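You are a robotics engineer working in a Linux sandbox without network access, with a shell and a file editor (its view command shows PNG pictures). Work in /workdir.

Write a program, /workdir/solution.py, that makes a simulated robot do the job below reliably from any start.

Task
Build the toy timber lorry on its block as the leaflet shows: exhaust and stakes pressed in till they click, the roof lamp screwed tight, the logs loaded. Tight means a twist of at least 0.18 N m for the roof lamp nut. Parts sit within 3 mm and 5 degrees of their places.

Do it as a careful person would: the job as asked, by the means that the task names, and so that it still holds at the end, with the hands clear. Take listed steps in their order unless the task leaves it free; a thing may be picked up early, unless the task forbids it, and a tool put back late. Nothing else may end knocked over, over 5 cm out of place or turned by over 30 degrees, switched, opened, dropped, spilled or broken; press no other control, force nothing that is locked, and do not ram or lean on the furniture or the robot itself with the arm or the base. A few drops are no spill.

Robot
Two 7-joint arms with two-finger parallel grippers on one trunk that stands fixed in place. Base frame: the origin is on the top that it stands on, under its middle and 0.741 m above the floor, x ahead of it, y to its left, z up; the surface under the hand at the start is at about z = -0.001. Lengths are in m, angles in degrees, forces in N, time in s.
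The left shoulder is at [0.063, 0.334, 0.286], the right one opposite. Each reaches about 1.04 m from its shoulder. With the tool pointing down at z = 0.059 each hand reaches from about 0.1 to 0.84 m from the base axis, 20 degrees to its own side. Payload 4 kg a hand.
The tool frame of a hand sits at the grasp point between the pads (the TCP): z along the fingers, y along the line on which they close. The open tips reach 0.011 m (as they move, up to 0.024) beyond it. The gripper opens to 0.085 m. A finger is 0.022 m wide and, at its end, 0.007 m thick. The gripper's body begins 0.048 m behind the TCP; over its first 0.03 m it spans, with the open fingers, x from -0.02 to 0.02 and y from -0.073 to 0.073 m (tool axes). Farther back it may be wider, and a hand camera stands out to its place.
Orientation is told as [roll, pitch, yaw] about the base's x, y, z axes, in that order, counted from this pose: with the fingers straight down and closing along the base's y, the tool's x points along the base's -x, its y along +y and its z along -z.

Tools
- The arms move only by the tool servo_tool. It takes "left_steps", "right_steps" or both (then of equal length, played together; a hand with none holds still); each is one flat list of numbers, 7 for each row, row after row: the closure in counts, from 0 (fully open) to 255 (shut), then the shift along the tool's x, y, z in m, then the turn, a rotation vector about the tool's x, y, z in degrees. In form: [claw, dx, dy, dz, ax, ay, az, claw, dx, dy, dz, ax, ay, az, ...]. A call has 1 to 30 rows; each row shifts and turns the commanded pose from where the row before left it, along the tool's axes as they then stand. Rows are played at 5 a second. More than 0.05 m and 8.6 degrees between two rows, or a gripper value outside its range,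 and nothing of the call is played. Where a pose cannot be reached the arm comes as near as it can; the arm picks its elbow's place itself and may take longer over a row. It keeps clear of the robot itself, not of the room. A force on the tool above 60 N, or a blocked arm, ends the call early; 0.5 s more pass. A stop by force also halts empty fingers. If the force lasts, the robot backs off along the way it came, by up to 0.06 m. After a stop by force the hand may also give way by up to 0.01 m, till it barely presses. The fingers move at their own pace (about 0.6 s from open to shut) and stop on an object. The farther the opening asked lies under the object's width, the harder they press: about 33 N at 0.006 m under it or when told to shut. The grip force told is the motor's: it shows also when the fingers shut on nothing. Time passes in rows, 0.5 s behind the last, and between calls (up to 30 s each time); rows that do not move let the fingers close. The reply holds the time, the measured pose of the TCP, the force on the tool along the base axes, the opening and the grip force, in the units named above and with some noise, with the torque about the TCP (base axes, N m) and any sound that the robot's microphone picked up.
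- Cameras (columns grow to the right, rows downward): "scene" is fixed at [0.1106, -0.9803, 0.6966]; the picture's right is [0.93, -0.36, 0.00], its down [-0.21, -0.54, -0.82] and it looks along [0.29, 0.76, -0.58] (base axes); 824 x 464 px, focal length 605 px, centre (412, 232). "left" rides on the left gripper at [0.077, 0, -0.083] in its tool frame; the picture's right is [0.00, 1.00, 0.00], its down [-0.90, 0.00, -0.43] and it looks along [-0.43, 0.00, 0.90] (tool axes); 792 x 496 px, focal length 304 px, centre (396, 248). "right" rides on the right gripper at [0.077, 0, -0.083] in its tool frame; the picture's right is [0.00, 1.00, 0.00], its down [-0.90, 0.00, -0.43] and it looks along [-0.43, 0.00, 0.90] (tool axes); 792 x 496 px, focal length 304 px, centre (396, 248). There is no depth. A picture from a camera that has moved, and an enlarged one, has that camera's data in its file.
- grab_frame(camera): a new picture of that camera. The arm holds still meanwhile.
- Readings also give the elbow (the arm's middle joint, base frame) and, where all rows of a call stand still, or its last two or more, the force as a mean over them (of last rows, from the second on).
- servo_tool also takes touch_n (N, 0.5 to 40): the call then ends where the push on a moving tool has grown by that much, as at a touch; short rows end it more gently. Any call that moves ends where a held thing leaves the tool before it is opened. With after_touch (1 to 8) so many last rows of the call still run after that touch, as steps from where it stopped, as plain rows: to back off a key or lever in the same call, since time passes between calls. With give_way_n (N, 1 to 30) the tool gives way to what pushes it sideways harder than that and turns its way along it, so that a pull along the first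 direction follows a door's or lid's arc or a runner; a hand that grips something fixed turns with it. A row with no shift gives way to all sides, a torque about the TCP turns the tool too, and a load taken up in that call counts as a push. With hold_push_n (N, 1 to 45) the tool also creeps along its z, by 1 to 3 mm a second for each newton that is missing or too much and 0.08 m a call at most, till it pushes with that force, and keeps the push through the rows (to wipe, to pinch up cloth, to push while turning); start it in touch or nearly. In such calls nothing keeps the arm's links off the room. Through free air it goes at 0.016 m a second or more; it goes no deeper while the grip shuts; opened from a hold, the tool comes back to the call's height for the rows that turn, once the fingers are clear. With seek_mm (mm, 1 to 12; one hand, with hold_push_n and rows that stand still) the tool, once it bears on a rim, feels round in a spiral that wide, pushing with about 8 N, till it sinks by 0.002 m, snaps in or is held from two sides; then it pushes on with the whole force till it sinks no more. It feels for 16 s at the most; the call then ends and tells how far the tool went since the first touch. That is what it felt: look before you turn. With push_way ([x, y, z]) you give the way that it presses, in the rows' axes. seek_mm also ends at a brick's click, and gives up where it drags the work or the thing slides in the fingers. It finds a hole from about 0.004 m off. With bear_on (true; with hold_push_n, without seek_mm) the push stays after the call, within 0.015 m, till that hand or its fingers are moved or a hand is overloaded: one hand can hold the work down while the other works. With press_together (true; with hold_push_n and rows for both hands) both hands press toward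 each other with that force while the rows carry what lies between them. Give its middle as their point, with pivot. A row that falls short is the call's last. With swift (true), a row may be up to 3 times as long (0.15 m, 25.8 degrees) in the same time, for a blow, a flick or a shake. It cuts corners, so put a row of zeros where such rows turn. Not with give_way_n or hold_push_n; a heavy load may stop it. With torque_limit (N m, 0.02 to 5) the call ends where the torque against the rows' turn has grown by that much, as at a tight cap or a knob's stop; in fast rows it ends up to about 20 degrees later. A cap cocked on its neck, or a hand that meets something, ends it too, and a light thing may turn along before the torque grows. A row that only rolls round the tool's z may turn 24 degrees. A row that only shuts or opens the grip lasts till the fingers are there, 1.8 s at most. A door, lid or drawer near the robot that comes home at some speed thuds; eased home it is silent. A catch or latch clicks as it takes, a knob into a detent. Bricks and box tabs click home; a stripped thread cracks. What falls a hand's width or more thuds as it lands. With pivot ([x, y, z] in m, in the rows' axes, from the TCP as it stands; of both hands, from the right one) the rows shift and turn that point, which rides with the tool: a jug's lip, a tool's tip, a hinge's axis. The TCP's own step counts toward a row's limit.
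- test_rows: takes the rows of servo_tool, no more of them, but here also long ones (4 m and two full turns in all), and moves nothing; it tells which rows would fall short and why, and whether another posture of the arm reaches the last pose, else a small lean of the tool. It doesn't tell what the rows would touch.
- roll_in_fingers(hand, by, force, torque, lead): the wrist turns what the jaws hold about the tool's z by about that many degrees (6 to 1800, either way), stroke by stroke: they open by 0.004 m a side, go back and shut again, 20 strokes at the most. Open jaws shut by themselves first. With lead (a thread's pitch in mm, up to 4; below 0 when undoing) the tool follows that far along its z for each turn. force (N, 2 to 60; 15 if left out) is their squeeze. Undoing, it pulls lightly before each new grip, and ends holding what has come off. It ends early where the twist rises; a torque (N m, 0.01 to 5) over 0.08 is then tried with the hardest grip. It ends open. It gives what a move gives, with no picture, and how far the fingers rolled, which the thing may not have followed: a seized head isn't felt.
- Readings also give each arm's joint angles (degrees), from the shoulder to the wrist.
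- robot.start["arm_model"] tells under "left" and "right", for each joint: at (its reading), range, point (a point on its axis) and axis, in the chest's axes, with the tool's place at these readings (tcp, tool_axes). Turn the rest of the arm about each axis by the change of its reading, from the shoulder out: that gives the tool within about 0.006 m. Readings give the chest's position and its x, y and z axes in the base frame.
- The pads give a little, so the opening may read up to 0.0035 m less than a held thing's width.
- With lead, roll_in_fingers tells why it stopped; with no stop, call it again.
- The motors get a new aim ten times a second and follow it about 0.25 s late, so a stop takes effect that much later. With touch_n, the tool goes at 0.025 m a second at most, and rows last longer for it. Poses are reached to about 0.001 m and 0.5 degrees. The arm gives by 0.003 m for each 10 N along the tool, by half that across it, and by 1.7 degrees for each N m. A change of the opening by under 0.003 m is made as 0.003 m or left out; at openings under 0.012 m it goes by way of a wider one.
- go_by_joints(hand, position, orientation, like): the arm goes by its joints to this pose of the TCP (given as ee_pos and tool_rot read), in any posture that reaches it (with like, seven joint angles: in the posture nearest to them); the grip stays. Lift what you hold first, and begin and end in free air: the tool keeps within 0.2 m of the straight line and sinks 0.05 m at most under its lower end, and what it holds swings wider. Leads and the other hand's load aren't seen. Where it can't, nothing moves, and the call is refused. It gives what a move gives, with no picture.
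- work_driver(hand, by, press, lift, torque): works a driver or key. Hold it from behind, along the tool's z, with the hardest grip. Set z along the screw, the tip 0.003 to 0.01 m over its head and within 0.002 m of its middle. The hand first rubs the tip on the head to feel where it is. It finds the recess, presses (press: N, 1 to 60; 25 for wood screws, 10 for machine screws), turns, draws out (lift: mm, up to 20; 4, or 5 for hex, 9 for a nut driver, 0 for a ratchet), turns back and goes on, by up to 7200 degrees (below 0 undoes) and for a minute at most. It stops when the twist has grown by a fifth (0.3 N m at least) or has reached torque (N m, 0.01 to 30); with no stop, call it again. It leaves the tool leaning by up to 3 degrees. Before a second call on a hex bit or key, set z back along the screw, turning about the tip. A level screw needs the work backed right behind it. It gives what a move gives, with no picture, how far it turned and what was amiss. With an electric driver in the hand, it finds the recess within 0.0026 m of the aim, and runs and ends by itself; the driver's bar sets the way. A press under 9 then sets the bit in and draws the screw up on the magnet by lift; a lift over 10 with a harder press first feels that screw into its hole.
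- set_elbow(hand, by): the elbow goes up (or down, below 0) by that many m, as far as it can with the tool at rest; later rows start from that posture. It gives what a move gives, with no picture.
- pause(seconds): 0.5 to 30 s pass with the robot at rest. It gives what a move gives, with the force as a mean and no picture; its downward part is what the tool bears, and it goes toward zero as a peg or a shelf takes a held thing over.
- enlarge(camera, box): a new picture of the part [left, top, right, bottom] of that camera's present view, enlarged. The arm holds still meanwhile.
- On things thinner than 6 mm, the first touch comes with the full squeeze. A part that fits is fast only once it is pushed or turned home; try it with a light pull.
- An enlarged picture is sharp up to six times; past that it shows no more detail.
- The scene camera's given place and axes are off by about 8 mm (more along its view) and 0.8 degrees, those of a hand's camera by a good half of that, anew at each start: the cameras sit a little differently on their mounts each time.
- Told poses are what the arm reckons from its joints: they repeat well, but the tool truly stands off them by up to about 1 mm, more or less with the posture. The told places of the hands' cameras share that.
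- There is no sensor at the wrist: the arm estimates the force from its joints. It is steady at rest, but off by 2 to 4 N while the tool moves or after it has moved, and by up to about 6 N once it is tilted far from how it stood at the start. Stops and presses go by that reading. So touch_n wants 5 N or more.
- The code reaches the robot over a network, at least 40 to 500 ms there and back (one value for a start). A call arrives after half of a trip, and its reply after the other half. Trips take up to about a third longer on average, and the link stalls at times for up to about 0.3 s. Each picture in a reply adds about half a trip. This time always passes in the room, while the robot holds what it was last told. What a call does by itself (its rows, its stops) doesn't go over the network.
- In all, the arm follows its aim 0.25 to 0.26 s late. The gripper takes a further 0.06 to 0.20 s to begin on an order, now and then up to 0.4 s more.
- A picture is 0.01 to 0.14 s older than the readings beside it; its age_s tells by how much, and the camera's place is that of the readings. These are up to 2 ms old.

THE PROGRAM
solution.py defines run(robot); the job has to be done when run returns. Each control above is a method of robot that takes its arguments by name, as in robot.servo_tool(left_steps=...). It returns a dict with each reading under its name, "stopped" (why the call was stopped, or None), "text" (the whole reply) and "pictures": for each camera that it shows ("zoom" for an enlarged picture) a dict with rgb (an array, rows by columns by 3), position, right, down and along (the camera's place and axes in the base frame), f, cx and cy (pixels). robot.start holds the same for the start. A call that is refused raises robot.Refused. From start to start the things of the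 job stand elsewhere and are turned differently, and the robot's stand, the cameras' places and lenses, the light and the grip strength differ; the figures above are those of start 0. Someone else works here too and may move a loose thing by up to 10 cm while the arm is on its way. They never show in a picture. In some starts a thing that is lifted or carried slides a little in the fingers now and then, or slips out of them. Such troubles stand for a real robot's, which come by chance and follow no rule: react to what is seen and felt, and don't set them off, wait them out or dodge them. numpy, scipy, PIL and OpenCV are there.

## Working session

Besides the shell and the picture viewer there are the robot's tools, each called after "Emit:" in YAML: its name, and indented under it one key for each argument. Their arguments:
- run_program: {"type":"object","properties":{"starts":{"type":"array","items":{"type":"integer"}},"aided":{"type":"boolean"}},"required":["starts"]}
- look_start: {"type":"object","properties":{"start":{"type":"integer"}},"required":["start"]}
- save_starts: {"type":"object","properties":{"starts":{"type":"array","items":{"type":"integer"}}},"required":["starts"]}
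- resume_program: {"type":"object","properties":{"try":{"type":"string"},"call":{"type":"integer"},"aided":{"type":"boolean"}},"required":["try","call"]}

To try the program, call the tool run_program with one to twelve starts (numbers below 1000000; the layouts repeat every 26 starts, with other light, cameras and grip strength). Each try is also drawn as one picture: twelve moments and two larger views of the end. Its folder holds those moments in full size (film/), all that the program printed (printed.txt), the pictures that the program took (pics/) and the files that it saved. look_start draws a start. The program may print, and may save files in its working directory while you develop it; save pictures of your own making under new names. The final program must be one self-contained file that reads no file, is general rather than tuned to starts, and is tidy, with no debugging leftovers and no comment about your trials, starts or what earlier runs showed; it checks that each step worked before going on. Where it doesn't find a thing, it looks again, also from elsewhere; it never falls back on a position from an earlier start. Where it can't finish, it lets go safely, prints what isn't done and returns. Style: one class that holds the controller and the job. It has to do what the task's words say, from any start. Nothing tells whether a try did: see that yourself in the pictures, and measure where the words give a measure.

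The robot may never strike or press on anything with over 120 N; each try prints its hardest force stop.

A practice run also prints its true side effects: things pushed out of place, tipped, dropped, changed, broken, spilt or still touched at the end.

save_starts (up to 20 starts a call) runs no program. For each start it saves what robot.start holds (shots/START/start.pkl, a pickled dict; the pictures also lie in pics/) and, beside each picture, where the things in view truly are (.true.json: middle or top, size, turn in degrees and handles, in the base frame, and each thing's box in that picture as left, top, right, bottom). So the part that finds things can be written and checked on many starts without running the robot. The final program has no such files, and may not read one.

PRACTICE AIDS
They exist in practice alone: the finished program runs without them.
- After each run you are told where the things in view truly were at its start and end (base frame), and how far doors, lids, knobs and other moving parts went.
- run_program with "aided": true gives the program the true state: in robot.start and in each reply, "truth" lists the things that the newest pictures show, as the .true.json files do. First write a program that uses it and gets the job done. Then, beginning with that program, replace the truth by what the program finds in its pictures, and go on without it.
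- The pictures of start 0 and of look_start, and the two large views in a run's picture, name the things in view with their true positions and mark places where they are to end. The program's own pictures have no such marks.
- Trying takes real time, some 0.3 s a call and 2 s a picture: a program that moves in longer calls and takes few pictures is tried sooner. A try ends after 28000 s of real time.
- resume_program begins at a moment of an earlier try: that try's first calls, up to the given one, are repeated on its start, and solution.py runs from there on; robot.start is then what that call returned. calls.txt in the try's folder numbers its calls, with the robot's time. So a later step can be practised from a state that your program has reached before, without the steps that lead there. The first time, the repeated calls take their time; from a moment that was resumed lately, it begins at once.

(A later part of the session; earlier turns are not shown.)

```bash
cd /workdir/dev; cat src/55_grips* src/20_parts*; cat src/90_dev.py src/main.py src/final.py src/drop.py; cat q.sh s.sh
```

```text
# ---------------------------------------------------------------- grips and steps

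# Where a part can be pinched: the point between the pads, the closing line, the width there, how far the fingertips
# may reach beyond the point (best first) and a cost. Lengths are in mm. A makeshift only serves to lay the part anew.
MAKESHIFT = 10
PINCHES = {
    "underframe": [((5, 0, 11), Y, 40, (6, 2), 0), ((-10, 0, 11), Y, 40, (6, 2), 0.7), ((5, 0, 11), Z, 22, (6,), 2),
                   ((50, 0, 55), X, 8, (9, 4), MAKESHIFT)] + [((x, 0, 11), Y, 40, (6, 2), MAKESHIFT) for x in (-56, -98, 94)],
    "wheel set": [((0, 37.85, 15), Y, 13.3, (5.5, 3.5), 0), ((0, 37.85, 0), X, 46, (4,), 6), ((0, 0, 0), X, 8, (9, 5), MAKESHIFT)],
    "deck": [((x, 0, 6), Y, 58, (3.5, 1.5), cost) for x, cost in ((16, 1), (21, 0.5), (27, 0), (11, 1.5), (-25, 4))]
            + [((x, 0, 6), Y, 58, (3.5, 1.5), MAKESHIFT + abs(x) / 30) for x in (-100, -60, 65, 100)],
    "exhaust": [((0, 0, 38), Y, 14, (9, 2.5), 0), ((0, 0, 38), Z, 76, (3,), MAKESHIFT)],
    "bonnet": [((0, 0, 14), Y, 43.9, (5, 1, -3), 0), ((0.5, 0, 14), X, 44.9, (5, 1, -3), 2), ((0, 0, 13.9), Z, 27.8, (5, -3), 2)],
    "cab": [((0, 0, 32), Y, 57.2, (4, -3), 0), ((0, 0, 32), X, 53.3, (4, -3), 2), ((0, 0, 27), Z, 54, (3, -4), 2)],
    "nut": [((0, 0, 7.5), Y, 30, (5, 3), 0), ((0, 0, 10), Y, 30, (3,), 1), ((0, 0, 13), Y, 30, (4,), MAKESHIFT)],
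    "stake": [((0, 0, 33), Y, 12, (9, 2.5), 0), ((0, 0, 25), Z, 50, (3,), MAKESHIFT), ((0, 0, 18), Y, 12, (9, 2.5), MAKESHIFT)],
    "log": [((x, 0, 0), Y, 16.3, (5.3, 3, 1.8), cost) for x, cost in ((0, 0), (12, 1), (40, MAKESHIFT))],
}

# The leaflet's steps: the part, the part that takes it, its place on the block, and how deep it goes in (mm).
STEPS = ([("underframe", "block", (0, 0, 30), 9)] + [("wheel set", "underframe", (x, 0, 45), 14) for x in (72, -30, -82)]
         + [("deck", "underframe", (0, 0, 52), 77), ("exhaust", "deck", (9, -19, 54), 10), ("bonnet", "deck", (96, 0, 64), 9),
            ("cab", "deck", (45.5, 0, 64), 65), ("nut", "cab", (50, 0, 118), 11)]
         + [("stake", "deck", (x, y, 54), 10) for x, y in STAKE_HOLES]
         + [("log", "deck", place, 40) for place in ((-57, -8, 72.2), (-57, 8, 72.2), (-57, 0, 86.2))])
PRESS_FITS, LOOSE_FITS, UPRIGHTS = ("exhaust", "stake"), ("wheel set", "log"), ("exhaust", "stake", "nut")
THREAD, PITCH, TWIST = 12 * MM, 1.5 * MM, 0.26
ORIGINS = {"block": (0, 0, 0), **{kind: place for kind, _, place, _ in STEPS}}
SOCKETS = {"stake": [shift(x * MM, -0.095, 2 * MM) for x in (185.5, 229.5, 273.5, 317.5)],
           "exhaust": [shift(-0.3005, 0.1215, 2 * MM)]}


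@lru_cache
def grips_of(kind):
    """The tool poses, in a part's own axes, at which it can be held, with their widths and costs."""
    grips = []
    for point, closing, width, reaches, cost in PINCHES[kind]:
        ahead = -X if closing is Z else -Z
        straight = pose_of(np.c_[np.cross(closing, ahead), closing, ahead], np.array(point) * MM)
        for tilt, flip, rank, aside in grid(range(0, 360, 15), (0, 180), range(len(reaches)), (0, -8, 8)):
            if aside == 0 or tilt % 90:
                pose = straight @ turn(Y, tilt) @ turn(Z, flip) @ shift(aside * MM, 0, reaches[rank] * MM - finger_reach(width * MM))
                grips.append((pose, width * MM, cost + 0.6 * rank + 1.5 * (aside != 0) + 0.4 * (tilt != 0)))
    return SimpleNamespace(**dict(zip(("poses", "widths", "costs"), map(np.array, zip(*grips)))))


@lru_cache
def symmetries(kind):
    """The turns that leave a part as it is."""
    spins = [turn(SPINS[kind], angle) for angle in range(0, 360, 10)] if kind in SPINS else [np.eye(4)]
    return np.array(spins + [spin @ turn(Z, 180) for spin in spins if kind in LOOSE_FITS])


@lru_cache
def skin_of(kind):
    """Points that outline a part."""
    shape = SHAPES[kind]
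    return np.r_[shape.edge[evenly(len(shape.edge), 150)], shape.bulges[::4, :3]]


def unspun(kind, pose, like):
    """The same pose of a round part, spun to come as near as it can to another pose."""
    if kind not in SPINS:
        return pose
    return pose @ turn(SPINS[kind], np.degrees(rotvec(inverse(pose) @ like) @ SPINS[kind]))


def levelled(kind, pose):
    """The same pose of a round part, spun so that one of its own axes lies level."""
    if kind not in SPINS or abs(pose[2, :3] @ SPINS[kind]) > 0.999:
        return pose
    across = X if SPINS[kind] is Y else Y
    angle = np.degrees(np.arctan2(-pose[2, :3] @ across, pose[2, :3] @ np.cross(SPINS[kind], across)))
    return pose @ turn(SPINS[kind], (angle + 90) % 180 - 90)


def squared(kind, pose):
    """The pose of a part, tipped about its heart until one of its own axes is upright."""
    pose = levelled(kind, pose)
    up = np.abs(pose[2, :3]).argmax()
    axis, heart = np.cross(pose[:3, up] * np.sign(pose[2, up]), Z), apply(pose, SHAPES[kind].heart)
    return shift(*heart) @ turn(unit(axis), np.degrees(np.arcsin(np.linalg.norm(axis)))) @ shift(*-heart) @ pose


def look_alikes(kind, pose):
    """The poses that a part's outline alone does not tell from this one."""
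    quarters, over = [turn(Z, angle) for angle in (0, 90, 180, 270)], [np.eye(4), turn(Y, 180)]
    turns = {"nut": over + [turn(Y, 90), turn(Y, -90), turn(X, 90), turn(X, -90)], "stake": over, "exhaust": over,
             "block": quarters[::2], "underframe": quarters[::2], "deck": [a @ b for a in over for b in quarters[::2]],
             "bonnet": [a @ b for a in over for b in quarters], "cab": [a @ b for a in FACES for b in quarters]}
    centre = shift(0, 0, 6 * MM) if kind == "deck" else shift(*SHAPES[kind].centre)
    return [pose @ centre @ one @ inverse(centre) for one in turns.get(kind, [np.eye(4)])]


def merged(placed):
    """One shape made of (shape, place) pairs."""
    whole = SimpleNamespace(**{name: np.concatenate([getattr(shape, name) for shape, _ in placed])
                               for name in ("half", "radial", "radius", "paint", "along")})
    whole.middle, whole.edge = (np.vstack([getattr(shape, name) + place for shape, place in placed]) for name in ("middle", "edge"))
    whole.bulges = np.vstack([shape.bulges + np.r_[place, np.zeros(11)] for shape, place in placed])
    return with_bounds(whole)


# ---------------------------------------------------------------- the kit (x to the cab, z up, origin under the middle)

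def peg(x, foot, height, paint, radius=3.9, chamfer=1.5):
    profile = [(foot, radius), (foot + height - chamfer, radius), (foot + height, radius - chamfer)]
    return lathe(profile, paint, (x, 0, 0), rims=[0, 2])


def wheel(side):
    tyre = [(31.2, 21), (32.9, 23), (42.8, 23), (44.5, 21)]
    return [lathe([(side * h, r) for h, r in profile], paint, axis=1, rims=rims) for profile, paint, rims in
            (([(21, 6.5), (31.2, 6.5)], "wood", [0, 1]), (tyre, "tyre", [0, 3]), ([(44.5, 7.2), (45.7, 7)], "wood", [1]))]


STAKE_HOLES = [(-20, -23), (-20, 23), (-94, -23), (-94, 23)]
DECK_HOLES = [(50, 0, 4.3), (-56, 0, 4.15), (9, -19, 4.45)] + [(x, y, 3.4) for x, y in STAKE_HOLES]

SHAPES = {
    "block": make_shape([box(249.8, 109.4, (0, 14), "grey"), box(220, 37.4, (14, 30), "grey"),
                         peg(100, 30, 9, "steel"), peg(-5, 30, 9, "steel")]),
    "underframe": make_shape([box(224, 40, (0, 11), "wood")]
                             + [box(x, 40, (11, 22), "wood") for x in ((-112, -86.4), (-77.6, -34.4), (-25.6, 67.6), (76.4, 112))]
                             + [peg(-56, 22, 10, "wood"), peg(50, 22, 77, "steel", 4, 1),
                                spot((100, 0, 0), 4.2), spot((-5, 0, 0), 4.2)]),
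    "wheel set": make_shape([lathe([(-21, 4), (21, 4)], "cream", axis=1, rims=[])] + wheel(1) + wheel(-1)),
    "deck": make_shape([box(240, 58, (0, 12), "cream")] + [peg(x, 12, 9, "wood") for x in (106, 86, 30)]
                       + [spot((x, y, z), r) for x, y, r in DECK_HOLES for z in (0, 12)]),
    "exhaust": make_shape([lathe([(0, 3), (1.2, 4.2), (10, 4.2), (10, 6), (18.8, 6), (18.8, 7), (54, 7), (56, 4.5), (76, 4.5)],
                                 "black", rims=[0, 3, 5, 6, 8])]),
    "bonnet": make_shape([box(43.9, 43.9, (0, 27.8), "red"), box((21.9, 22.9), 26, (4.5, 23), "steel")]
                         + [lathe([(21.9, 3.5), (23.5, 3.2)], "yellow", (0, y, 16.5), 0, [0]) for y in (-17.6, 17.6)]
                         + [spot((x, 0, 0), 4.2) for x in (-10, 10)]),
    "cab": make_shape([box((-26.5, 25.4), 56, (0, 46), "red"), box(53.3, 57.2, (46, 54), "cream"),
                       box((-6.5, 19.7), 56.4, (25.6, 43), "glass"), box((24.4, 25.7), 46, (30.4, 43), "glass"),
                       spot((4.5, 0, 54), 4.35), spot((4.5, 0, 0), 4.35), spot((-15.5, 0, 0), 4.2)]),
    "nut": make_shape([lathe([(0, 15), (13.6, 15), (20.5, 13.5), (23, 8), (24, 2)], "orange", rims=[0]),
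                       spot((0, 0, 0), 4.3)]),
    "stake": make_shape([lathe([(0, 2.2), (1, 3.2), (10, 3.2), (10, 6), (48, 6), (50, 4.5)], "yellow", rims=[0, 3, 5])]),
    "log": make_shape([lathe([(-55, 7.2), (-54.3, 8.1), (54.3, 8.1), (55, 7.2)], "bark", axis=0, rims=[0, 3])]),
}

COUNTS = {"block": 1, "deck": 1, "underframe": 1, "bonnet": 1, "cab": 1, "wheel set": 3, "log": 3, "nut": 1, "stake": 4, "exhaust": 1}
SPINS = {"wheel set": Y, "log": X, "exhaust": Z, "nut": Z, "stake": Z}
FACES = [np.eye(4), turn(X, 180), turn(X, 90), turn(X, -90), turn(Y, 90), turn(Y, -90)]
RESTS = {"block": [0], "deck": [0, 1, 2, 3], "underframe": [0, 2, 3], "cab": range(6), "bonnet": range(6), "wheel set": [0, 2],
         "log": [0], "nut": [0, 1, 4], "stake": [0, 4], "exhaust": [0, 4]}

# Brightness, redness and yellowness beside the board's green (in natural logarithms), and how much they vary.
PAINTS = {"grey": ((0.2, 0.17, 0.03), (0.3, 0.04, 0.04)), "red": ((-0.15, 0.8, 0.5), (0.5, 0.2, 0.28)),
          "cream": ((0.72, 0.13, 0.0), (0.2, 0.05, 0.1)), "black": ((-0.8, 0.14, 0.01), (0.45, 0.05, 0.06)),
          "bark": ((0.12, 0.34, 0.25), (0.22, 0.04, 0.09)), "orange": ((0.22, 0.48, 0.85), (0.25, 0.18, 0.3)),
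          "yellow": ((0.05, 0.28, 1.05), (0.35, 0.1, 0.5)), "wood": ((0.3, 0.39, 0.42), (0.2, 0.05, 0.1)),
          "tyre": ((-0.3, 0.43, 0.35), (0.25, 0.05, 0.13))}
HUES = np.array([[1 / 3, 1, 0.5], [1 / 3, -1, 0.5], [1 / 3, 0, -1]])


def finger_reach(width):
    """How far the fingertips stand beyond the TCP at this opening."""
    return np.sqrt((57.15 * MM) ** 2 - (width / 2 - 5.1 * MM) ** 2) - 32.1 * MM


def pads_shape(width):
    """The edges of the two finger pads as the hand's camera sees them."""
    gap, tip = width / 2 / MM, finger_reach(width) / MM
    root, items = tip - 37.4, []
    for side in (-1, 1):
        lines = [((10.94, y, root), (10.94, y, tip - 4)) for y in (0, 1.55, 6.6)]
        lines += [((9.94, 0.5, tip - 1), (9.94, 6, tip - 1)), ((10.94, 1.8, root), (10.94, 6.2, root)),
                  ((-7, 0, tip), (7, 0, tip)), ((-10.94, 0, root + 3), (-10.94, 0, tip - 4))]
        items.append(box(21, (side * (gap + 0.3), side * (gap + 6)), (root + 0.3, tip - 1.5), "black", False))
        items += [line(*[(x, side * (gap + y), z) for x, y, z in ends]) for ends in lines]
    return make_shape(items, 0.6 * MM)


def hand_boxes(width):
    """The gripper with its camera, as boxes in the tool's axes (mm), each with the spacing of its test points."""
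    gap, tip = width / 2 / MM, finger_reach(width) / MM
    boxes = [((38, 100), (-15, 15), (-125, -80), 12), ((-56, -30), (-17, 17), (-125, -82), 12),
             ((-46, 78), (-46, 46), (-215, -134), 24), ((-38, 38), (-40, 40), (-134, -98), 16),
             ((-20, 20), (-56 - 0.45 * gap, 56 + 0.45 * gap), (-98, -48), 10)]
    for side in (-1, 1):
        boxes += [((-11, 11), (side * gap, side * (gap + 6.6)), (tip - 38, tip), 4),
                  ((-7.5, 7.5), (side * (gap + 9), side * (gap + 13)), (tip - 38, tip - 6), 4),
                  ((-17, 17), (side * gap, side * (gap + 36)), (-56, tip - 38), 8)]
    return boxes


@lru_cache
def hand_model(millimetres):
    """The gripper at an opening: the shape that its camera sees, and test points on its skin with the radius that each stands for."""
    boxes = hand_boxes(millimetres * MM)
    points, radii = [], []
    for *bounds, spacing in boxes:
        radius = 0.3 * (spacing - 4)
        ticks = [np.linspace(min(b) + radius, max(b) - radius, round(np.ptp(b) / spacing) + 1) for b in bounds]
        skin = np.ones([len(t) for t in ticks], bool)
        skin[1:-1, 1:-1, 1:-1] = False
        points.append(np.stack(np.meshgrid(*ticks, indexing="ij"), axis=-1)[skin])
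        radii.append(np.full(skin.sum(), radius))
    return make_shape([box(*b[:3], "black", False) for b in boxes[4:]], points=np.vstack(points) * MM,
                      radii=np.concatenate(radii) * MM)


# ---------------------------------------------------------------- the surroundings (the board's origin is on its top)

BOARD_SIZE = np.array([0.835, 0.324])
BOARD_THICKNESS = 10 * MM
BOARD = make_shape([box(*BOARD_SIZE / MM, (-10, 0), "mat"), box((175.5, 327.5), (-105, -85), (0, 12), "black"),
                    box((-311.5, -289.5), (110.5, 132.5), (0, 12), "black")]
                   + [box((x - 2.3, x + 2.3), (-141.5, -49.5), (0, 2.5), "black") for x in (-365, -329, -286.5, -250.5, -208, -172)]
                   + [box((x - 4, x + 4), (y - 2, y + 2), (0, 2.5), "black", False)
                      for x in (210, 290) for y in (100, 81, 45, 26, -10.5, -29.5)], 6 * MM)
TABLE = make_shape([box(4000, 4000, (-100, 0), "table", False)])
LEAFLET = make_shape([box(420, (0, 303), (-2, 0), "paper")], 6 * MM)
MAST = np.array([-0.01, 0.0])
STAND = make_shape([lathe([(-20, 55), (90, 55), (90, 35), (900, 35)], "black", (*MAST / MM, 0), rims=[])]
                   + [lathe([(-20, 48), (340, 48)], "grey", (62, y, 0), rims=[]) for y in (-333, 333)]
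                   + [box((9, 115), (y - 53, y + 53), (-20, 3), "grey", False) for y in (-333, 333)], 1)

import pickle,time
np.set_printoptions(precision=3,suppress=True,linewidth=200)
def pp(T): return '(%s | %s)'%(' '.join('%.1f'%x for x in T[:3,3]*1e3),' '.join('%.1f'%x for x in Rotation.from_matrix(T[:3,:3]).as_euler('xyz',degrees=True)))
import warnings;warnings.filterwarnings('ignore',message='Gimbal')
NAMES={'building block':'block','lorry underframe':'underframe','lorry wheel set':'wheel set','lorry deck':'deck','lorry bonnet':'bonnet','lorry cab':'cab','roof lamp nut':'nut','exhaust stack':'exhaust','yellow log stake':'stake','toy log':'log'}
class Dev(LorryBuilder):
    def __init__(s,robot):
        s.logf=open('log.txt','w');s.nview=0;s.ncall=0;s.truth={};s.t0=time.time()
        super().__init__(robot);s.note_truth(robot.start)
    def log(s,*a): print('[%d %.0fs c%.0f]'%(s.ncall,s.reading['clock'],time.process_time()),*a,file=s.logf,flush=True)
    def note_truth(s,r):
        for t in r.get('truth') or []:
            s.truth[(t['name'],tuple(t['centre']))]=t
        if r.get('truth'): s.lasttruth=r['truth']
    def log_call(s,name,args,reply):
        s.ncall+=1;s.note_truth(reply)
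        extra=reply['text'].split('clock')[0].strip()
        if 'heard' in reply['text']: s.log('  HEARD',[r for r in reply['text'].splitlines() if 'heard' in r])
        if name not in('enlarge','grab_frame') and (reply.get('stopped') or len(extra)>60) and 'as much as was asked' not in extra: s.log('  >',name,'|',str(reply.get('stopped') or extra)[:200].replace('the force on the tool changed by as much as was asked; the commanded pose now lies on the row\'s line, as far along as the tool got','TOUCH').split('; the commanded')[0])
    def save(s,name,picture,**k):
        cv2.imwrite(name+'.png',picture['rgb'][:,:,::-1])
        pickle.dump(dict(pic={a:b for a,b in picture.items() if a!='rgb'},read={a:b for a,b in s.reading.items() if a not in('pictures','text','arm_model')},truth=getattr(s,'lasttruth',None),**k),open(name+'.pkl','wb'))
    def log_view(s,hand,picture,view):
        view.n=s.nview;s.save('v%03d'%s.nview,picture,camera=view.camera,tool=view.tool,hand=hand,width=s.width(hand));s.nview+=1
    def log_pads(s,hand,picture): s.save('pads_%s%d'%(hand,s.ncall),picture,hand=hand)
    def error(s,thing,pose=None):
        pose=thing.pose if pose is None else pose;c=apply(pose,thing.shape.centre)
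        T=[t for t in s.truth.values() if NAMES.get(t['name'])==thing.kind]
        if not T: return ''
        t=min(T,key=lambda t:np.linalg.norm(c-t['centre']))
        return 'err %s yaw %.0f tilt %s'%(((c-t['centre'])*1e3).round(1),(np.degrees(np.arctan2(pose[1,0],pose[0,0]))-t['yaw'])%360-180,t['tilt'])

def run(robot):
    b=Dev(robot)
    try: b.build()
    except Exception:
        import traceback;b.log(traceback.format_exc());print('CRASH')
    finally: pickle.dump(list(b.truth.values()),open('truth.pkl','wb'))


def run(robot):
    LorryBuilder(robot).build()

class Dropper(Dev):
    def __init__(s,robot):
        super().__init__(robot)
        s.rng=np.random.default_rng(int(abs(robot.start['left_ee_pos'][0])*1e4))
        s.todrop=set(s.rng.choice(16,NDROP,replace=False).tolist())|set(ALSO);s.log('WILL DROP',sorted(s.todrop))
    def follow(s,hand,poses,*a,**k):
        i=sum(bool(st.part) for st in s.steps)
        if s.held and s.held.hand==hand and i in s.todrop and len(poses)>3 and not a and not k:
            s.todrop.discard(i);n=s.rng.integers(2,len(poses))
            super().follow(hand,poses[:n]);s.log('FORCED DROP',s.held.kind,pp(s.tool(hand)@s.held.in_hand))
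            s.set_fingers(hand,s.held.width+.006);s.set_fingers(hand,0)
            return 'the held thing left the tool'
        return super().follow(hand,poses,*a,**k)
NDROP,ALSO=2,[10]
def run(robot):
    b=Dropper(robot)
    try: b.build()
    except Exception:
        import traceback;b.log(traceback.format_exc());print('CRASH')
    finally: pickle.dump(list(b.truth.values()),open('truth.pkl','wb'))
#!/bin/bash
# q.sh RUN : troubles in short, and the final offsets over 1.2 mm
for d in /workdir/runs/$1_*; do echo "== $(basename $d) downs $(grep -c '  down' $d/log.txt) presses $(grep -c '  press' $d/log.txt)"; grep -n 'TROUBLE\|DROP\|Error\|put down\|by joints' $d/log.txt | cut -c1-110 | head -${2:-10}; grep SITS $d/log.txt | tail -16 | tr -d '(|)' | awk '{n=NF; m=0; for(i=n-6;i<=n-4;i++) m+=$i*$i; if (m>1.5||$n<0.5) print "   ",$0}'; done
#!/bin/bash
# s.sh RUN_startS FROM TO [n] : the log between two steps, in short
awk "/STEP $2/{p=1} /STEP $3/{p=0} p" /workdir/runs/$1/log.txt | grep -v 'TOUCH\|HEARD\|host' | awk '/plan|refit/{last=$0; next} /gripped|TROUBLE/{print last} {print}' | sed 's/^\[\([0-9]*\) \([0-9]*s\) c[0-9]*\]/\1/' | cut -c1-165 | head -${4:-70}
```

```bash
cd /workdir/dev; cat src/00_head.py src/10_geom.py
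```

```text
"""Builds the toy timber lorry on its block."""

from functools import lru_cache
from types import SimpleNamespace

import cv2
import numpy as np
from scipy.spatial.distance import cdist
from scipy.spatial.transform import Rotation

MM = 0.001
X, Y, Z = np.eye(3)


# ---------------------------------------------------------------- poses

def turn(axis, degrees):
    """The pose that turns about a unit axis."""
    return pose_of(Rotation.from_rotvec(np.radians(degrees) * np.asarray(axis, float)).as_matrix())


def shift(x=0.0, y=0.0, z=0.0):
    return pose_of(None, (x, y, z))


def pose_of(rotation=None, place=(0, 0, 0)):
    pose = np.eye(4)
    if rotation is not None:
        pose[:3, :3] = rotation
    pose[:3, 3] = place
    return pose


def inverse(pose):
    return pose_of(pose[:3, :3].T, -pose[:3, :3].T @ pose[:3, 3])


def apply(pose, points):
    return np.asarray(points, float) @ pose[:3, :3].T + pose[:3, 3]


def raised(pose, by):
    return shift(z=by) @ pose


def unit(v):
    return v / np.maximum(np.linalg.norm(v, axis=-1, keepdims=True), 1e-12)


def rotvec(rotation):
    return Rotation.from_matrix(rotation[:3, :3]).as_rotvec()


def angle_between(a, b):
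    return float(np.degrees(np.arccos(np.clip(unit(a) @ unit(b), -1, 1))))


def nudged(pose, step):
    """The pose shifted by step[:3] and turned about its own origin by step[3:], in outer axes."""
    return pose_of((Rotation.from_rotvec(step[3:]) * Rotation.from_matrix(pose[:3, :3])).as_matrix(), pose[:3, 3] + step[:3])


def difference(pose, start):
    """The step that nudges start into pose."""
    return np.r_[pose[:3, 3] - start[:3, 3], rotvec(pose[:3, :3] @ start[:3, :3].T)]


def offset(pose, start):
    """How far apart two poses are: metres and degrees."""
    step = difference(pose, start)
    return np.linalg.norm(step[:3]), np.degrees(np.linalg.norm(step[3:]))


def grid(*ticks):
    """All combinations of the ticks, one to a row."""
    return np.stack(np.meshgrid(*ticks, indexing="ij"), axis=-1).reshape(-1, len(ticks))


# ---------------------------------------------------------------- shapes (drawn in mm, kept in m)

def box(x, y, z, paint, edges=True):
    """A box between the given bounds; a single number stands for a width about zero."""
    bounds = np.array([(-b / 2, b / 2) if np.isscalar(b) else b for b in (x, y, z)], float)
    return dict(kind="box", low=bounds.min(axis=1) * MM, high=bounds.max(axis=1) * MM, paint=paint, edges=edges)


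def lathe(profile, paint, at=(0, 0, 0), axis=2, rims=None):
    """A turned body; the profile lists (height, radius), and rims names the corners that show as edges."""
    rims = range(len(profile)) if rims is None else rims
    return dict(kind="lathe", profile=np.array(profile, float) * MM, at=np.array(at, float) * MM, axis=axis,
                paint=paint, rims=list(rims))


def spot(at, radius, axis=2, paint="hole"):
    """A round mark on a face, such as the mouth of a hole."""
    return lathe([(-0.02, radius), (0.02, radius)], paint, at, axis, rims=[1])


def line(start, end):
    """A straight mark on a face."""
    return dict(kind="line", ends=np.array([start, end], float) * MM)


def axes_about(axis):
    return np.roll(np.eye(3), -axis - 1, axis=0)


def corners(low, high):
    return grid(*zip(low, high))


def make_shape(items, spacing=2.5 * MM, **facts):
    """Compiles boxes and turned bodies into solids for rays and distances, and into samples of their edges."""
    solids, edge, along, bulges = [], [], [], []
    for item in items:
        if item["kind"] == "box":
            solids.append((item["low"], item["high"], np.zeros(3), 1.0, item["paint"]))
            continue
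        if item["kind"] == "line":
            start, end = item["ends"]
            count = round(np.linalg.norm(end - start) / spacing)
            edge.append(start + (end - start) * (np.arange(count)[:, None] + 0.5) / count)
            along.append(np.tile(unit(end - start), (count, 1)))
            continue
        u, v, w = axes_about(item["axis"])
        for (h0, r0), (h1, r1) in zip(item["profile"], item["profile"][1:]):
            if h0 == h1:
                continue
            r = min(r0, r1)
            solids.append((item["at"] + w * min(h0, h1) - (u + v) * r, item["at"] + w * max(h0, h1) + (u + v) * r,
                           u + v, r, item["paint"]))
            count = round(np.hypot(h1 - h0, r1 - r0) / spacing * 1.5 + 0.2)
            for t in (np.arange(count) + 0.5) / max(count, 1):
                bulges.append(np.r_[item["at"] + w * (h0 + t * (h1 - h0)), u, v, w, r0 + t * (r1 - r0),
                                    (r1 - r0) / (h1 - h0)])
        for h, r in item["profile"][item["rims"]]:
            count = max(14, round(2 * np.pi * r / spacing))
            a = np.arange(count)[:, None] * 2 * np.pi / count
            edge.append(item["at"] + w * h + r * (np.cos(a) * u + np.sin(a) * v))
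            along.append(np.cos(a) * v - np.sin(a) * u)
    low, high, radial, radius, paint = map(np.array, zip(*solids))
    shape = SimpleNamespace(middle=(low + high) / 2, half=(high - low) / 2, radial=radial, radius=radius, paint=paint,
                            bulges=np.reshape(bulges, (-1, 14)), **facts)
    for item in items:
        if item["kind"] == "box" and item["edges"]:
            for axis in range(3):
                u, v, w = axes_about(axis)
                half, middle = (item["high"] - item["low"]) / 2, (item["high"] + item["low"]) / 2
                count = round(2 * half[axis] / spacing)
                row = middle + w * half * ((np.arange(count)[:, None] + 0.5) / max(count, 1) * 2 - 1)
                for corner in (u + v, u - v, v - u, -u - v):
                    points = row + corner * half
                    filled = sum(distance(shape, points + 0.1 * MM * side) < 0 for side in (u + v, u - v, v - u, -u - v))
                    edge.append(points[filled % 2 == 1])
                    along.append(np.tile(w, (len(edge[-1]), 1)))
    shape.edge = np.vstack(edge) if edge else np.zeros((0, 3))
    shape.along = np.vstack(along) if edge else np.zeros((0, 3))
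    return with_bounds(shape)


def with_bounds(shape):
    shape.low, shape.high = (shape.middle - shape.half).min(axis=0), (shape.middle + shape.half).max(axis=0)
    shape.box, shape.centre = corners(shape.low, shape.high), (shape.low + shape.high) / 2
    shape.size = np.linalg.norm(shape.high - shape.low) / 2
    shape.heart = np.average(shape.middle, axis=0, weights=shape.half.prod(axis=1))
    return shape


def distance(shape, points):
    """Signed distance from points, in the shape's own axes, to the shape."""
    apart = np.abs(points[:, None] - shape.middle)
    flat = np.where(shape.radial > 0, -1.0, apart - shape.half)
    ring = np.sqrt((apart ** 2 * shape.radial).sum(axis=2)) - shape.radius
    outside = np.sqrt((np.maximum(flat, 0) ** 2).sum(axis=2) + np.maximum(ring, 0) ** 2)
    return (outside + np.minimum(np.maximum(flat.max(axis=2), ring), 0)).min(axis=1)


def clearance(points, radii, bodies, far=0.03):
    """The least gap between balls and (shape, pose) bodies; gaps beyond far all count as far."""
    least = far
    for shape, pose in bodies:
        own = apply(inverse(pose), points)
        close = np.maximum(shape.low - own, own - shape.high).max(axis=1) - radii < least
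        if close.any():
            least = min(least, (distance(shape, own[close]) - radii[close]).min())
    return least


def cast(shape, eye, rays, grow=0.0):
    """Where rays from the eye first meet the shape, as multiples of their length, and in which solid."""
    apart = eye - shape.middle
    half = np.maximum(shape.half + grow, 0)
    scale = 1 / np.where(np.abs(rays) < 1e-9, 1e-9, rays)[:, None]
    mid, wide = -apart * scale, half * np.abs(scale)
    near, far = (mid - wide).max(axis=2), (mid + wide).min(axis=2)
    a = rays ** 2 @ shape.radial.T + 1e-12
    b = rays @ (shape.radial * apart).T
    root = b * b - a * ((shape.radial * apart ** 2).sum(axis=1) - (shape.radius + grow) ** 2)
    wide = np.sqrt(np.maximum(root, 0))
    near, far = np.maximum(near, (-b - wide) / a), np.minimum(far, (wide - b) / a)
    near[(near >= far) | (far < 0)] = np.inf
    return near.min(axis=1), near.argmin(axis=1)


def top_of(bodies, spots):
    """The height of the highest body over each spot."""
    eye, top = 100 * Z, np.full(len(spots), -np.inf)
    for shape, pose in bodies:
        box = apply(pose, shape.box)[:, :2]
        near = np.flatnonzero(((spots[:, :2] >= box.min(axis=0)) & (spots[:, :2] <= box.max(axis=0))).all(axis=1))
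        rays = spots[near] * (1, 1, 0) - eye
        top[near] = np.maximum(top[near], eye[2] * (1 - cast(shape, apply(inverse(pose), eye), rays @ pose[:3, :3])[0]))
    return top


def evenly(count, most):
    return np.linspace(0, count - 1, min(most, count)).astype(int)


def outline(shape, eye, most=2000):
    """The edge samples that an eye, given in the shape's own axes, can see, with their directions."""
    centre, u, v, w, radius, slope = np.split(shape.bulges, [3, 6, 9, 12, 13], axis=1)
    eu, ev, ew = (((eye - centre) * axis).sum(axis=1, keepdims=True) for axis in (u, v, w))
    cosine = (radius + slope * ew) / np.maximum(np.hypot(eu, ev), 1e-9)
    grazed = np.abs(cosine[:, 0]) < 0.98
    points, along = [shape.edge], [shape.along]
    for side in (-1, 1):
        a = np.arctan2(ev, eu) + side * np.arccos(np.clip(cosine, -1, 1))
        out = np.cos(a) * u + np.sin(a) * v
        point = centre + radius * out
        points.append(point[grazed])
        along.append(unit(np.cross(out - slope * w, point - eye))[grazed])
    points, along = np.vstack(points), np.vstack(along)
    points, along = points[evenly(len(points), most)], along[evenly(len(points), most)]
    seen = cast(shape, eye, points - eye, -0.1 * MM)[0] > 1
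    return points[seen], along[seen]
```

```bash
cd /workdir/dev; cat src/60_base.py
```

```text
# ---------------------------------------------------------------- the controller

HANDS = {"left": 1, "right": -1}
OPEN = 0.0853
MIDDLE = np.array([0.45, 0.0, 0.0])
PICTURE = np.array([792, 496])
SIGHT = np.array([-np.sin(np.radians(9)), 0, np.cos(np.radians(9))])


class Trouble(Exception):
    """A step went wrong; the job may try it again."""


class Unreached(Trouble):
    """The arm could not take up a pose."""


class LorryBuilder:
    def __init__(self, robot):
        self.robot, self.reading = robot, robot.start
        self.arms = {hand: make_arm(robot.start["arm_model"][hand], robot.start["chest position"]) for hand in HANDS}
        self.claws, self.aims = dict.fromkeys(HANDS, 0), {hand: self.tool(hand) for hand in HANDS}
        self.told_mounts = {hand: inverse(self.tool(hand)) @ camera_of(robot.start["pictures"][hand]) for hand in HANDS}
        self.mounts = dict(self.told_mounts)
        self.lenses = {hand: robot.start["pictures"][hand]["f"] for hand in HANDS}
        self.parked = set()
        self.fixtures = [(STAND, np.eye(4)), (TABLE, shift(z=0.28))]
        self.things, self.held, self.heard, self.trouble = [], None, "", ""
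        self.steps = [SimpleNamespace(kind=kind, host=host, place=np.array(place) * MM, depth=depth * MM, part=None, doubt=None)
                      for kind, host, place, depth in STEPS]
        self.board, self.floor, self.avoided, self.block_lost = None, [], [], False

    # ------------------------------------------------------------ readings and moves

    def command(self, name, **arguments):
        try:
            reply = getattr(self.robot, name)(**arguments)
        except self.robot.Refused as refusal:
            raise Unreached(str(refusal)) from refusal
        if "left_ee_pos" in reply:
            self.reading = reply
        if "hand" in arguments:
            self.aims[arguments["hand"]] = self.tool(arguments["hand"])
        self.heard += " ".join(row for row in reply["text"].splitlines() if row.startswith("heard"))
        self.log_call(name, arguments, reply)  #DBG
        return reply

    def tool(self, hand):
        roll, pitch, yaw = self.reading[hand + "_tool_rot"]
        return tool_pose(self.reading[hand + "_ee_pos"], yaw, pitch, roll)

    def width(self, hand):
        return self.reading[hand + "_width"]

    def joints(self, hand):
        return np.array(self.reading[hand + "_joint angles"], float)

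    def set_fingers(self, hand, width):
        self.claws[hand] = int(np.clip(round(255 * (1 - width / OPEN)), 0, 255))
        self.command("servo_tool", **{hand + "_steps": [self.claws[hand]] + [0] * 6})

    def follow(self, hand, poses, stride=0.035, swing=7.5, **options):
        """Moves the tool straight from pose to pose, in rows no longer than the stride, and tells why it stopped."""
        path, rows = [self.aims[hand]], []
        for pose in poses:
            metres, degrees = offset(pose, path[-1])
            count = int(max(metres / stride, degrees / swing) + 0.999) or 1
            step = difference(pose, path[-1]) / count
            for _ in range(count):
                path.append(nudged(path[-1], step))
                row = inverse(path[-2]) @ path[-1]
                rows.append([self.claws[hand], *row[:3, 3], *np.degrees(rotvec(row))])
        for first in range(0, len(rows), 30):
            stopped = self.command("servo_tool", **{hand + "_steps": np.ravel(rows[first:first + 30]).tolist()}, **options)["stopped"]
            self.note_aim(hand, path[first:first + 31], stopped)
            if stopped or not self.arrived(hand, path[first:first + 31][-1], 0.025, 8):
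                return stopped or "fell short"
        return None

    def note_aim(self, hand, path, stopped):
        """Keeps track of the commanded pose, from which the next rows count; the measured one scatters about it."""
        aim, tool = path[-1], self.tool(hand)
        if stopped and "row's line" in stopped:
            poses = [nudged(a, t * difference(b, a)) for a, b in zip(path, path[1:]) for t in np.arange(1, 6) / 5]
            aim = min(poses, key=lambda pose: np.linalg.norm(pose[:3, 3] - tool[:3, 3]))
        elif stopped:
            aim = tool
        metres, degrees = offset(aim, tool)
        pressing = np.linalg.norm(self.reading[hand + "_contact_force"]) > 4
        if not pressing:
            aim = nudged(aim, difference(tool, aim) * (0.25 if metres < 2.5 * MM and degrees < 1.5 else 1))
        self.aims[hand] = aim

    def arrived(self, hand, goal, metres=4 * MM, degrees=2.0):
        return all(np.less(offset(self.tool(hand), goal), (metres, degrees)))

    def unwind(self, hand, goal):
        """Takes the arm by its joints, in short legs and high up, to the elbow-up posture for a pose."""
        first, last = self.joints(hand), posture(self.arms[hand], goal)[0]
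        legs = np.linspace(first, last, int(np.abs(last - first).max() / 70) + 2)[1:]
        for joints, pose in zip(legs, [forward(self.arms[hand], joints) for joints in legs[:-1]] + [goal]):
            angles = Rotation.from_matrix((pose @ DOWN)[:3, :3]).as_euler("xyz", degrees=True)
            self.command("go_by_joints", hand=hand, position=aloft(pose)[:3, 3].tolist(), orientation=angles.tolist(),
                         like=joints.tolist())

    def raise_elbow(self, hand):
        if elbow_and_wrist(self.arms[hand], self.tool(hand))[0][2] - self.reading[hand + "_elbow"][2] > 0.012:
            self.command("set_elbow", hand=hand, by=0.3)

    def bodies(self, *without):
        """Everything known that stands about, as (shape, pose) pairs."""
        return self.fixtures + [(thing.shape, thing.pose) for thing in self.things
                                if thing is not self.held and all(thing is not other for other in without)]

    def load(self, hand):
        """Points, in the tool's axes, that outline what the hand holds."""
        return apply(self.held.in_hand, skin_of(self.held.kind)) if self.held and self.held.hand == hand else None

    def room_for(self, hand, tool, width, bodies, load=None, far=0.03):
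        """The least gap that the hand, its forearm and a load, given in the tool's axes, leave to the bodies."""
        model = hand_model(round(width / MM))
        elbow, wrist = elbow_and_wrist(self.arms[hand], tool)
        links = np.r_[np.linspace(apply(tool, -0.24 * Z), wrist, 3), np.linspace(wrist, elbow, 7)[1:5]]
        own = model.points if load is None else np.r_[model.points, load]
        radii = np.r_[model.radii, np.zeros(len(own) - len(model.radii)), np.full(len(links), 0.05)]
        return clearance(np.r_[apply(tool, own), links], radii, bodies, far)

    def route(self, hand, goal):
        """Poses that lead past the robot's posts and over everything else to above the goal."""
        arm, start = self.arms[hand], self.tool(hand)
        first, last = posture(arm, [start, goal])[0]
        first[6] += 360 * round((self.joints(hand)[6] - first[6]) / 360)
        count = int(max(np.abs(last - first).max() / 6.5, offset(goal, start)[0] / 0.03)) + 2
        poses = [start] + [forward(arm, joints) for joints in np.linspace(first, last, count)[1:-1]] + [goal]
        heights = np.linspace(start[2, 3], goal[2, 3], count)
        stand, *bodies = self.bodies()

        def room(i, obstacles):
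            return self.room_for(hand, raised(poses[i], heights[i] - poses[i][2, 3]), self.width(hand), obstacles, self.load(hand))

        for i in range(1, count - 1):
            while room(i, [stand]) < 0.02 and poses[i][0, 3] < 0.35:
                poses[i] = shift(0.01) @ poses[i]
            while room(i, bodies) < 0.02 and heights[i] < 0.5:
                heights[i] += 0.015
        heights = np.maximum(heights, np.maximum(np.r_[heights[1:], 0], np.r_[0, heights[:-1]]))
        heights = np.minimum(np.maximum.accumulate(heights), np.maximum.accumulate(heights[::-1])[::-1])
        return [raised(pose, height - pose[2, 3]) for pose, height in zip(poses, heights)]

    def travel(self, hand, goal):
        """Takes the hand to a pose in free air, with the other hand out of the way."""
        self.park(next(other for other in HANDS if other != hand))
        self.parked.discard(hand)
        self.fly(hand, goal)

    def fly(self, hand, goal):
        self.raise_elbow(hand)
        path = self.route(hand, goal)
        self.follow(hand, path)
        self.check_hold(hand)
        if not self.arrived(hand, path[-1], 10 * MM, 4):
            self.log("fly by joints", hand, pp(self.tool(hand)), pp(goal), self.joints(hand), posture(self.arms[hand], goal))  #DBG
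            self.follow(hand, [aloft(self.tool(hand))])
            self.unwind(hand, goal)
            self.check_hold(hand)
            if not self.arrived(hand, aloft(goal), 10 * MM, 4):
                raise Unreached("the arm does not get there")
        if not self.arrived(hand, goal):
            self.follow(hand, [goal], 0.02)
        self.check_hold(hand)
        if not self.arrived(hand, goal, 6 * MM, 3):
            raise Unreached("the arm does not get there")

    def park(self, hand):
        if hand not in self.parked:
            rest = tool_pose((0.33, 0.62 * HANDS[hand], 0.35), 180 + 45 * HANDS[hand])
            self.fly(hand, rest)
            if abs(self.joints(hand)[2]) > 30:
                self.unwind(hand, rest)
            self.parked.add(hand)

    # ------------------------------------------------------------ pictures

    def enlarge(self, hand, left, top, wide):
        wide = min(wide, PICTURE[0])
        size = PICTURE * wide / PICTURE[0]
        corner = np.clip((left, top), 0, PICTURE - size)
        return self.command("enlarge", camera=hand, box=np.r_[corner, corner + size].tolist())["pictures"]["zoom"]

    def photograph(self, hand, points=None):
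        """A view from the hand's camera, enlarged so far that it just shows the points."""
        if points is None:
            picture = self.enlarge(hand, 172, 0, 448)
        else:
            lens = SimpleNamespace(camera=self.tool(hand) @ self.mounts[hand], f=self.lenses[hand], middle=PICTURE / 2)
            pixels = np.clip(project(lens, points)[0], 0, PICTURE)
            size = PICTURE * max((np.ptp(pixels, axis=0) / PICTURE).max(), 1 / 6)
            picture = self.enlarge(hand, *(pixels.min(axis=0) + pixels.max(axis=0) - size) / 2, size[0])
        tool = camera_of(picture) @ inverse(self.told_mounts[hand])
        view = make_view(picture, tool @ self.mounts[hand], [(hand_model(round(self.width(hand) / MM)), tool)])
        view.tool = tool
        if self.floor:
            note_backdrop(view, self.board, self.fixtures[:2])
        self.log_view(hand, picture, view)  #DBG
        return view

    def settle(self):
        self.command("pause", seconds=0.6)

    def calibrate(self, hand):
        """Finds how the camera truly sits on the hand from the look of the finger pads."""
        self.set_fingers(hand, 0.079)
        self.settle()
        picture = self.enlarge(hand, 216, 215, 360)
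        self.log_pads(hand, picture)  #DBG
        self.told_mounts[hand] = inverse(self.tool(hand)) @ camera_of(picture)
        pads, view = pads_shape(self.width(hand)), make_view(picture, self.told_mounts[hand])
        shifts = grid(*[np.arange(-18, 19, 1.5) * MM] * 3)
        scores = match(pads, np.eye(4), shifts, [view], 1.2 * MM)
        fits = [fit(pads, shift(*shifts[i]), [view], [0.01] * 3 + [0.6] * 3, reach=2 * MM) for i in np.argsort(-scores)[:3]]
        best = max(fits, key=lambda found: found.share)
        self.log("pads", hand, difference(best.pose, np.eye(4)) * ([1e3] * 3 + [57.3] * 3), best.share, scores.max())  #DBG
        self.mounts[hand] = inverse(best.pose) @ self.told_mounts[hand]

    def viewpoint(self, target, span, way=-Z, hands=HANDS):
        """A hand and a tool pose whose camera sees the target from the span, as nearly along the way as can be."""
        angles = grid((-25, 0, 25), (-35, -20, -5, 9, 25, 40), range(0, 360, 15))
        tools = np.tile(np.eye(4), (len(angles), 1, 1))
        tools[:, :3, :3] = Rotation.from_euler("xyz", angles, degrees=True).as_matrix() @ DOWN[:3, :3]
        sights = tools[:, :3, :3] @ SIGHT
        tools[:, :3, 3] = target - span * sights - tools[:, :3, :3] @ self.mounts["left"][:3, 3]
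        options = []
        for hand in hands:
            joints, margin = posture(self.arms[hand], tools)
            cost = (np.degrees(np.arccos(np.clip(sights @ way, -1, 1))) / 12 + np.abs(joints - self.joints(hand)).max(axis=1) / 90
                    + strain(joints, margin) + 0.5 * (hand in self.parked))
            options += [(cost[i], hand, i) for i in np.flatnonzero(margin > 6)]
        bodies = self.bodies()
        for _, hand, i in sorted(options):
            eye = target - span * sights[i]
            if self.room_for(hand, tools[i], self.width(hand), bodies) > 0.02 and not any(
                    cast(shape, apply(inverse(pose), eye), (target - eye)[None] @ pose[:3, :3])[0][0] < 1 - 0.05 / span
                    for shape, pose in bodies if shape is not TABLE):
                return hand, tools[i]
        raise Trouble("no place to look from")

    def look_at(self, target, span, points=None, **wishes):
        hand, tool = self.viewpoint(target, span, **wishes)
        self.travel(hand, tool)
        self.settle()
        return self.photograph(hand, points)

    # ------------------------------------------------------------ the survey

    def wake(self):
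        """Lifts both hands above everything and sets up their cameras."""
        for hand in HANDS:
            self.follow(hand, [aloft(self.tool(hand))])
        for hand in sorted(HANDS, key=lambda h: -HANDS[h] * self.tool(h)[1, 3]):
            self.park(hand)
            self.calibrate(hand)

    def overview(self):
        """Views of the whole board and the table around it, from high up."""
        first = [make_view(picture, camera_of(picture)) for name, picture in self.robot.start["pictures"].items()]
        for view, name in zip(first, self.robot.start["pictures"]):
            if name in HANDS:
                view.covers = [(hand_model(85), view.camera @ inverse(self.told_mounts[name]))]
        views, aims = [], []
        for _ in range(12):
            self.board, score = locate_board(first + views + views)
            self.log("board", self.board[:3, 3], np.degrees(rotvec(self.board)), score)  #DBG
            spots = [spot for spot in apply(self.board, grid((-0.32, 0, 0.32), (-0.14, 0.14), [0]))
                     if all(np.linalg.norm(spot - aim) > 0.07 for aim in aims)]
            if not spots:
                break
            aims.append(min(spots, key=lambda spot: np.linalg.norm(spot - (aims[-1] if aims else Y))))
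            views.append(self.look_at(aims[-1], 0.5))
        return views

    def survey(self):
        """Finds the board, the leaflet and all the parts."""
        views = self.overview()
        board = fit_board(self.board, views)
        leaflet = fit_leaflet(board.pose, views)
        self.log("board", pp(board.pose), board.share, "leaflet", pp(inverse(board.pose) @ leaflet.pose), leaflet.share)  #DBG
        if board.share < 0.55:
            raise Trouble("the parts board is not to be seen")
        self.board = board.pose
        self.floor = [(BOARD, self.board), (TABLE, raised(self.board, -BOARD_THICKNESS))]
        self.fixtures = [(STAND, np.eye(4)), (LEAFLET, leaflet.pose)] + self.floor
        for view in views:
            note_backdrop(view, self.board, self.fixtures[:2])
        for kind in COUNTS:
            self.discover(kind, views, self.ground(apply(self.board, corners((-0.62, -0.42, 0), (0.55, 0.45, 0)))), 0.95)

    # ------------------------------------------------------------ keeping track of the parts

    def of_kind(self, kind):
        return [thing for thing in self.things if thing.kind == kind]

    def screens(self, *without):
        """The bodies that can hide something from a camera."""
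        return [body for body in self.bodies(*without) if body[0] is not TABLE]

    def ground(self, around, cell=3 * MM):
        """A grid of spots on the table and the board that spans the given points."""
        xs, ys = (np.arange(low, high, cell) for low, high in zip(around.min(axis=0)[:2], around.max(axis=0)))
        spots = grid(xs, ys, [0.0])
        lorry = [(thing.shape, thing.pose) for thing in self.things if thing.placed]
        spots[:, 2] = np.maximum(np.minimum(top_of(self.floor, spots), self.board[2, 3]), top_of(lorry, spots))
        return spots.reshape(len(xs), len(ys), 3)

    def discover(self, kind, views, spots, sure=np.inf):
        """Adds the missing parts of a kind that the views show; a find that is not sure must stand a close look."""
        seen, hints = [thing.pose for thing in self.of_kind(kind)], [self.board @ socket for socket in SOCKETS.get(kind, [])]
        for _ in range(2):
            finds = detect(kind, self.missing(kind), views, spots, self.screens(), seen, hints) if self.missing(kind) else []
            seen += [one.pose for one in finds]
            if all([self.adopt(kind, one.pose, one.rating > sure) for one in finds]):
                break

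    def missing(self, kind):
        return COUNTS[kind] - len(self.of_kind(kind))

    def adopt(self, kind, pose, sure):
        thing = SimpleNamespace(kind=kind, shape=SHAPES[kind], pose=pose, placed=False, clear=False, tries=0)
        self.things.append(thing)
        self.log("found", kind, pp(pose), sure, self.error(thing))  #DBG
        try:
            sure = sure or self.refit(thing, [self.look_at(apply(pose, thing.shape.heart), 0.2 + thing.shape.size,
                                                           self.around(thing), way=unit(0.3 * pose[:3, 1] * (1, 1, 0) - Z))])
        except Trouble:
            sure = False
        if not sure:
            self.forget(thing)
        return sure

    def forget(self, thing):
        self.things = [other for other in self.things if other is not thing]

    def search(self, kind, near):
        """Looks for a missing part: about the given point first, then farther and farther around it."""
        missing = self.missing(kind)
        ring = [turn(Z, angle)[:3, 0] for angle in (0, 90, 180, 270)]
        aims = [(near, 0.36, -Z), (near, 0.36, unit(0.5 * Y - Z)), (near, 0.36, unit(-0.5 * Y - Z))]
        aims += [(near + 0.2 * way, 0.42, -Z) for way in ring]
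        aims += [(spot, 0.5, -Z) for spot in apply(self.board, grid((-0.42, -0.14, 0.14, 0.42), (-0.24, 0.16), [0]))]
        views = []
        for aim, span, way in aims:
            aim = np.r_[aim[:2], self.board[2, 3]]
            try:
                views.append(self.look_at(aim, span, way=way))
            except Trouble:
                continue
            self.discover(kind, views[-3:], self.ground(aim + corners(-0.6 * span * np.ones(3), 0.6 * span * np.ones(3))))
            if self.missing(kind) < missing:
                return
        raise Trouble(f"the {kind} is nowhere to be seen")

    def repose(self, thing, pose, eye):
        """The nearest pose, as seen from the eye, in which a loose part would stand in its socket or rest on level ground."""
        for socket in SOCKETS.get(thing.kind, []):
            if offset(pose, self.board @ socket)[0] < 8 * MM and pose[2, 2] > 0.95:
                return shift(*pose[:2, 3], (self.board @ socket)[2, 3])
        pose = squared(thing.kind, pose)
        body, sight = apply(pose, grid(*np.linspace(thing.shape.low, thing.shape.high, 14).T)), unit(eye - pose[:3, 3])
        return shift(*sight / max(sight[2], 0.5) * (np.median(top_of(self.bodies(thing), body)) - body[:, 2].min())) @ pose

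    def afloat(self, thing, pose):
        """How far a part at this pose would hang over, or sink into, what is under it."""
        skin = apply(pose, skin_of(thing.kind))
        return abs(clearance(skin, np.zeros(len(skin)), self.bodies(thing)))

    def refit(self, thing, views, reach=0.012):
        """Fits a loose part anew to close views, and notes whether they settle which way round it lies."""
        kind, shape, others, fits = thing.kind, thing.shape, self.screens(thing), []
        heart, free = apply(thing.pose, shape.heart), [6 * MM] * 3 + [10] * 3
        poses = [shift(*heart) @ turn(Z, angle * min(0.1 / shape.size, 4)) @ shift(*-heart) @ thing.pose for angle in range(-2, 3)]
        start = best_match(shape, poses, square(reach, 1.5 * MM, np.arange(-2, 3) * reach / 3), views, 2 * MM, others)[0]
        start = levelled(kind, unspun(kind, fit(shape, start, views, free, others, 3 * MM).pose, thing.pose))
        for pose in [start] if thing.clear else look_alikes(kind, start):
            found = fit(shape, pose, views, free, others, 2 * MM if pose is start else 3 * MM)
            found.share -= 0.04 * max(self.afloat(thing, found.pose) / MM - 2, 0)
            level = fit(shape, self.repose(thing, found.pose, views[-1].camera[:3, 3]), views,
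                        [6 * MM, 6 * MM, 0.3 * MM, 0.02, 0.02, 10], others, 2 * MM)
            sunk = 0 if kind in SOCKETS else 0.04 * max(self.afloat(thing, level.pose) / MM - 3, 0)
            found = level if level.share - sunk > found.share - 0.06 else found
            found.pose = levelled(kind, unspun(kind, found.pose, pose))
            found.misfit = red_misfit(shape, found.pose, views, others)
            fits.append(found)
        best, *rivals = sorted(fits, key=lambda found: found.misfit / 2 - found.support)
        twins = [other.pose for other in self.of_kind(kind) if other is not thing]
        self.log("refit", kind, pp(best.pose), "share %.2f rating %.2f" % (best.share, rating(shape, best, views, others)), [(round(f.support), round(f.misfit)) for f in [best] + rivals[:4]], self.error(thing, best.pose))  #DBG
        if rating(shape, best, views, others) < 0.72 or not apart(shape, best.pose, twins):
            return False

        def beaten(rival):
            same_up = rival.pose[:3, 2] @ best.pose[:3, 2] > 0.95
            if offset(unspun(kind, rival.pose, best.pose), best.pose)[1] < 18 or rival.misfit - best.misfit > 50:
                return True
            return best.support - rival.support > (4 if kind in SPINS else 9) and not (same_up and "red" in shape.paint)

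        thing.pose, thing.clear = best.pose, all(map(beaten, rivals))
        return True

    def around(self, thing, margin=0.02):
        return apply(thing.pose, corners(thing.shape.low - margin, thing.shape.high + margin))

    def lose(self, thing, near):
        self.forget(thing)
        self.search(thing.kind, near)

    def locate(self, thing, views, reach=0.012):
        """Refits a loose part; one that has gone is searched for."""
        if not self.refit(thing, views, reach):
            self.lose(thing, thing.pose[:3, 3])
            raise Trouble(f"the {thing.kind} is not where it was")

    def inspect(self, thing, views=()):
        """Looks at a part from several sides, until it is plain which way round it lies."""
        views, front = list(views), np.degrees(np.arctan2(thing.pose[1, 0], thing.pose[0, 0]))
        for turns in (35, 200, 110, 290):
            way = unit(-Z - 0.65 * turn(Z, front + turns)[:3, 0])
            views.append(self.look_at(apply(thing.pose, thing.shape.heart), max(0.22, 2.6 * thing.shape.size),
                                      self.around(thing), way=way))
            self.locate(thing, views)
            if thing.clear and len(views) > 1:
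                return
        thing.clear = True
```

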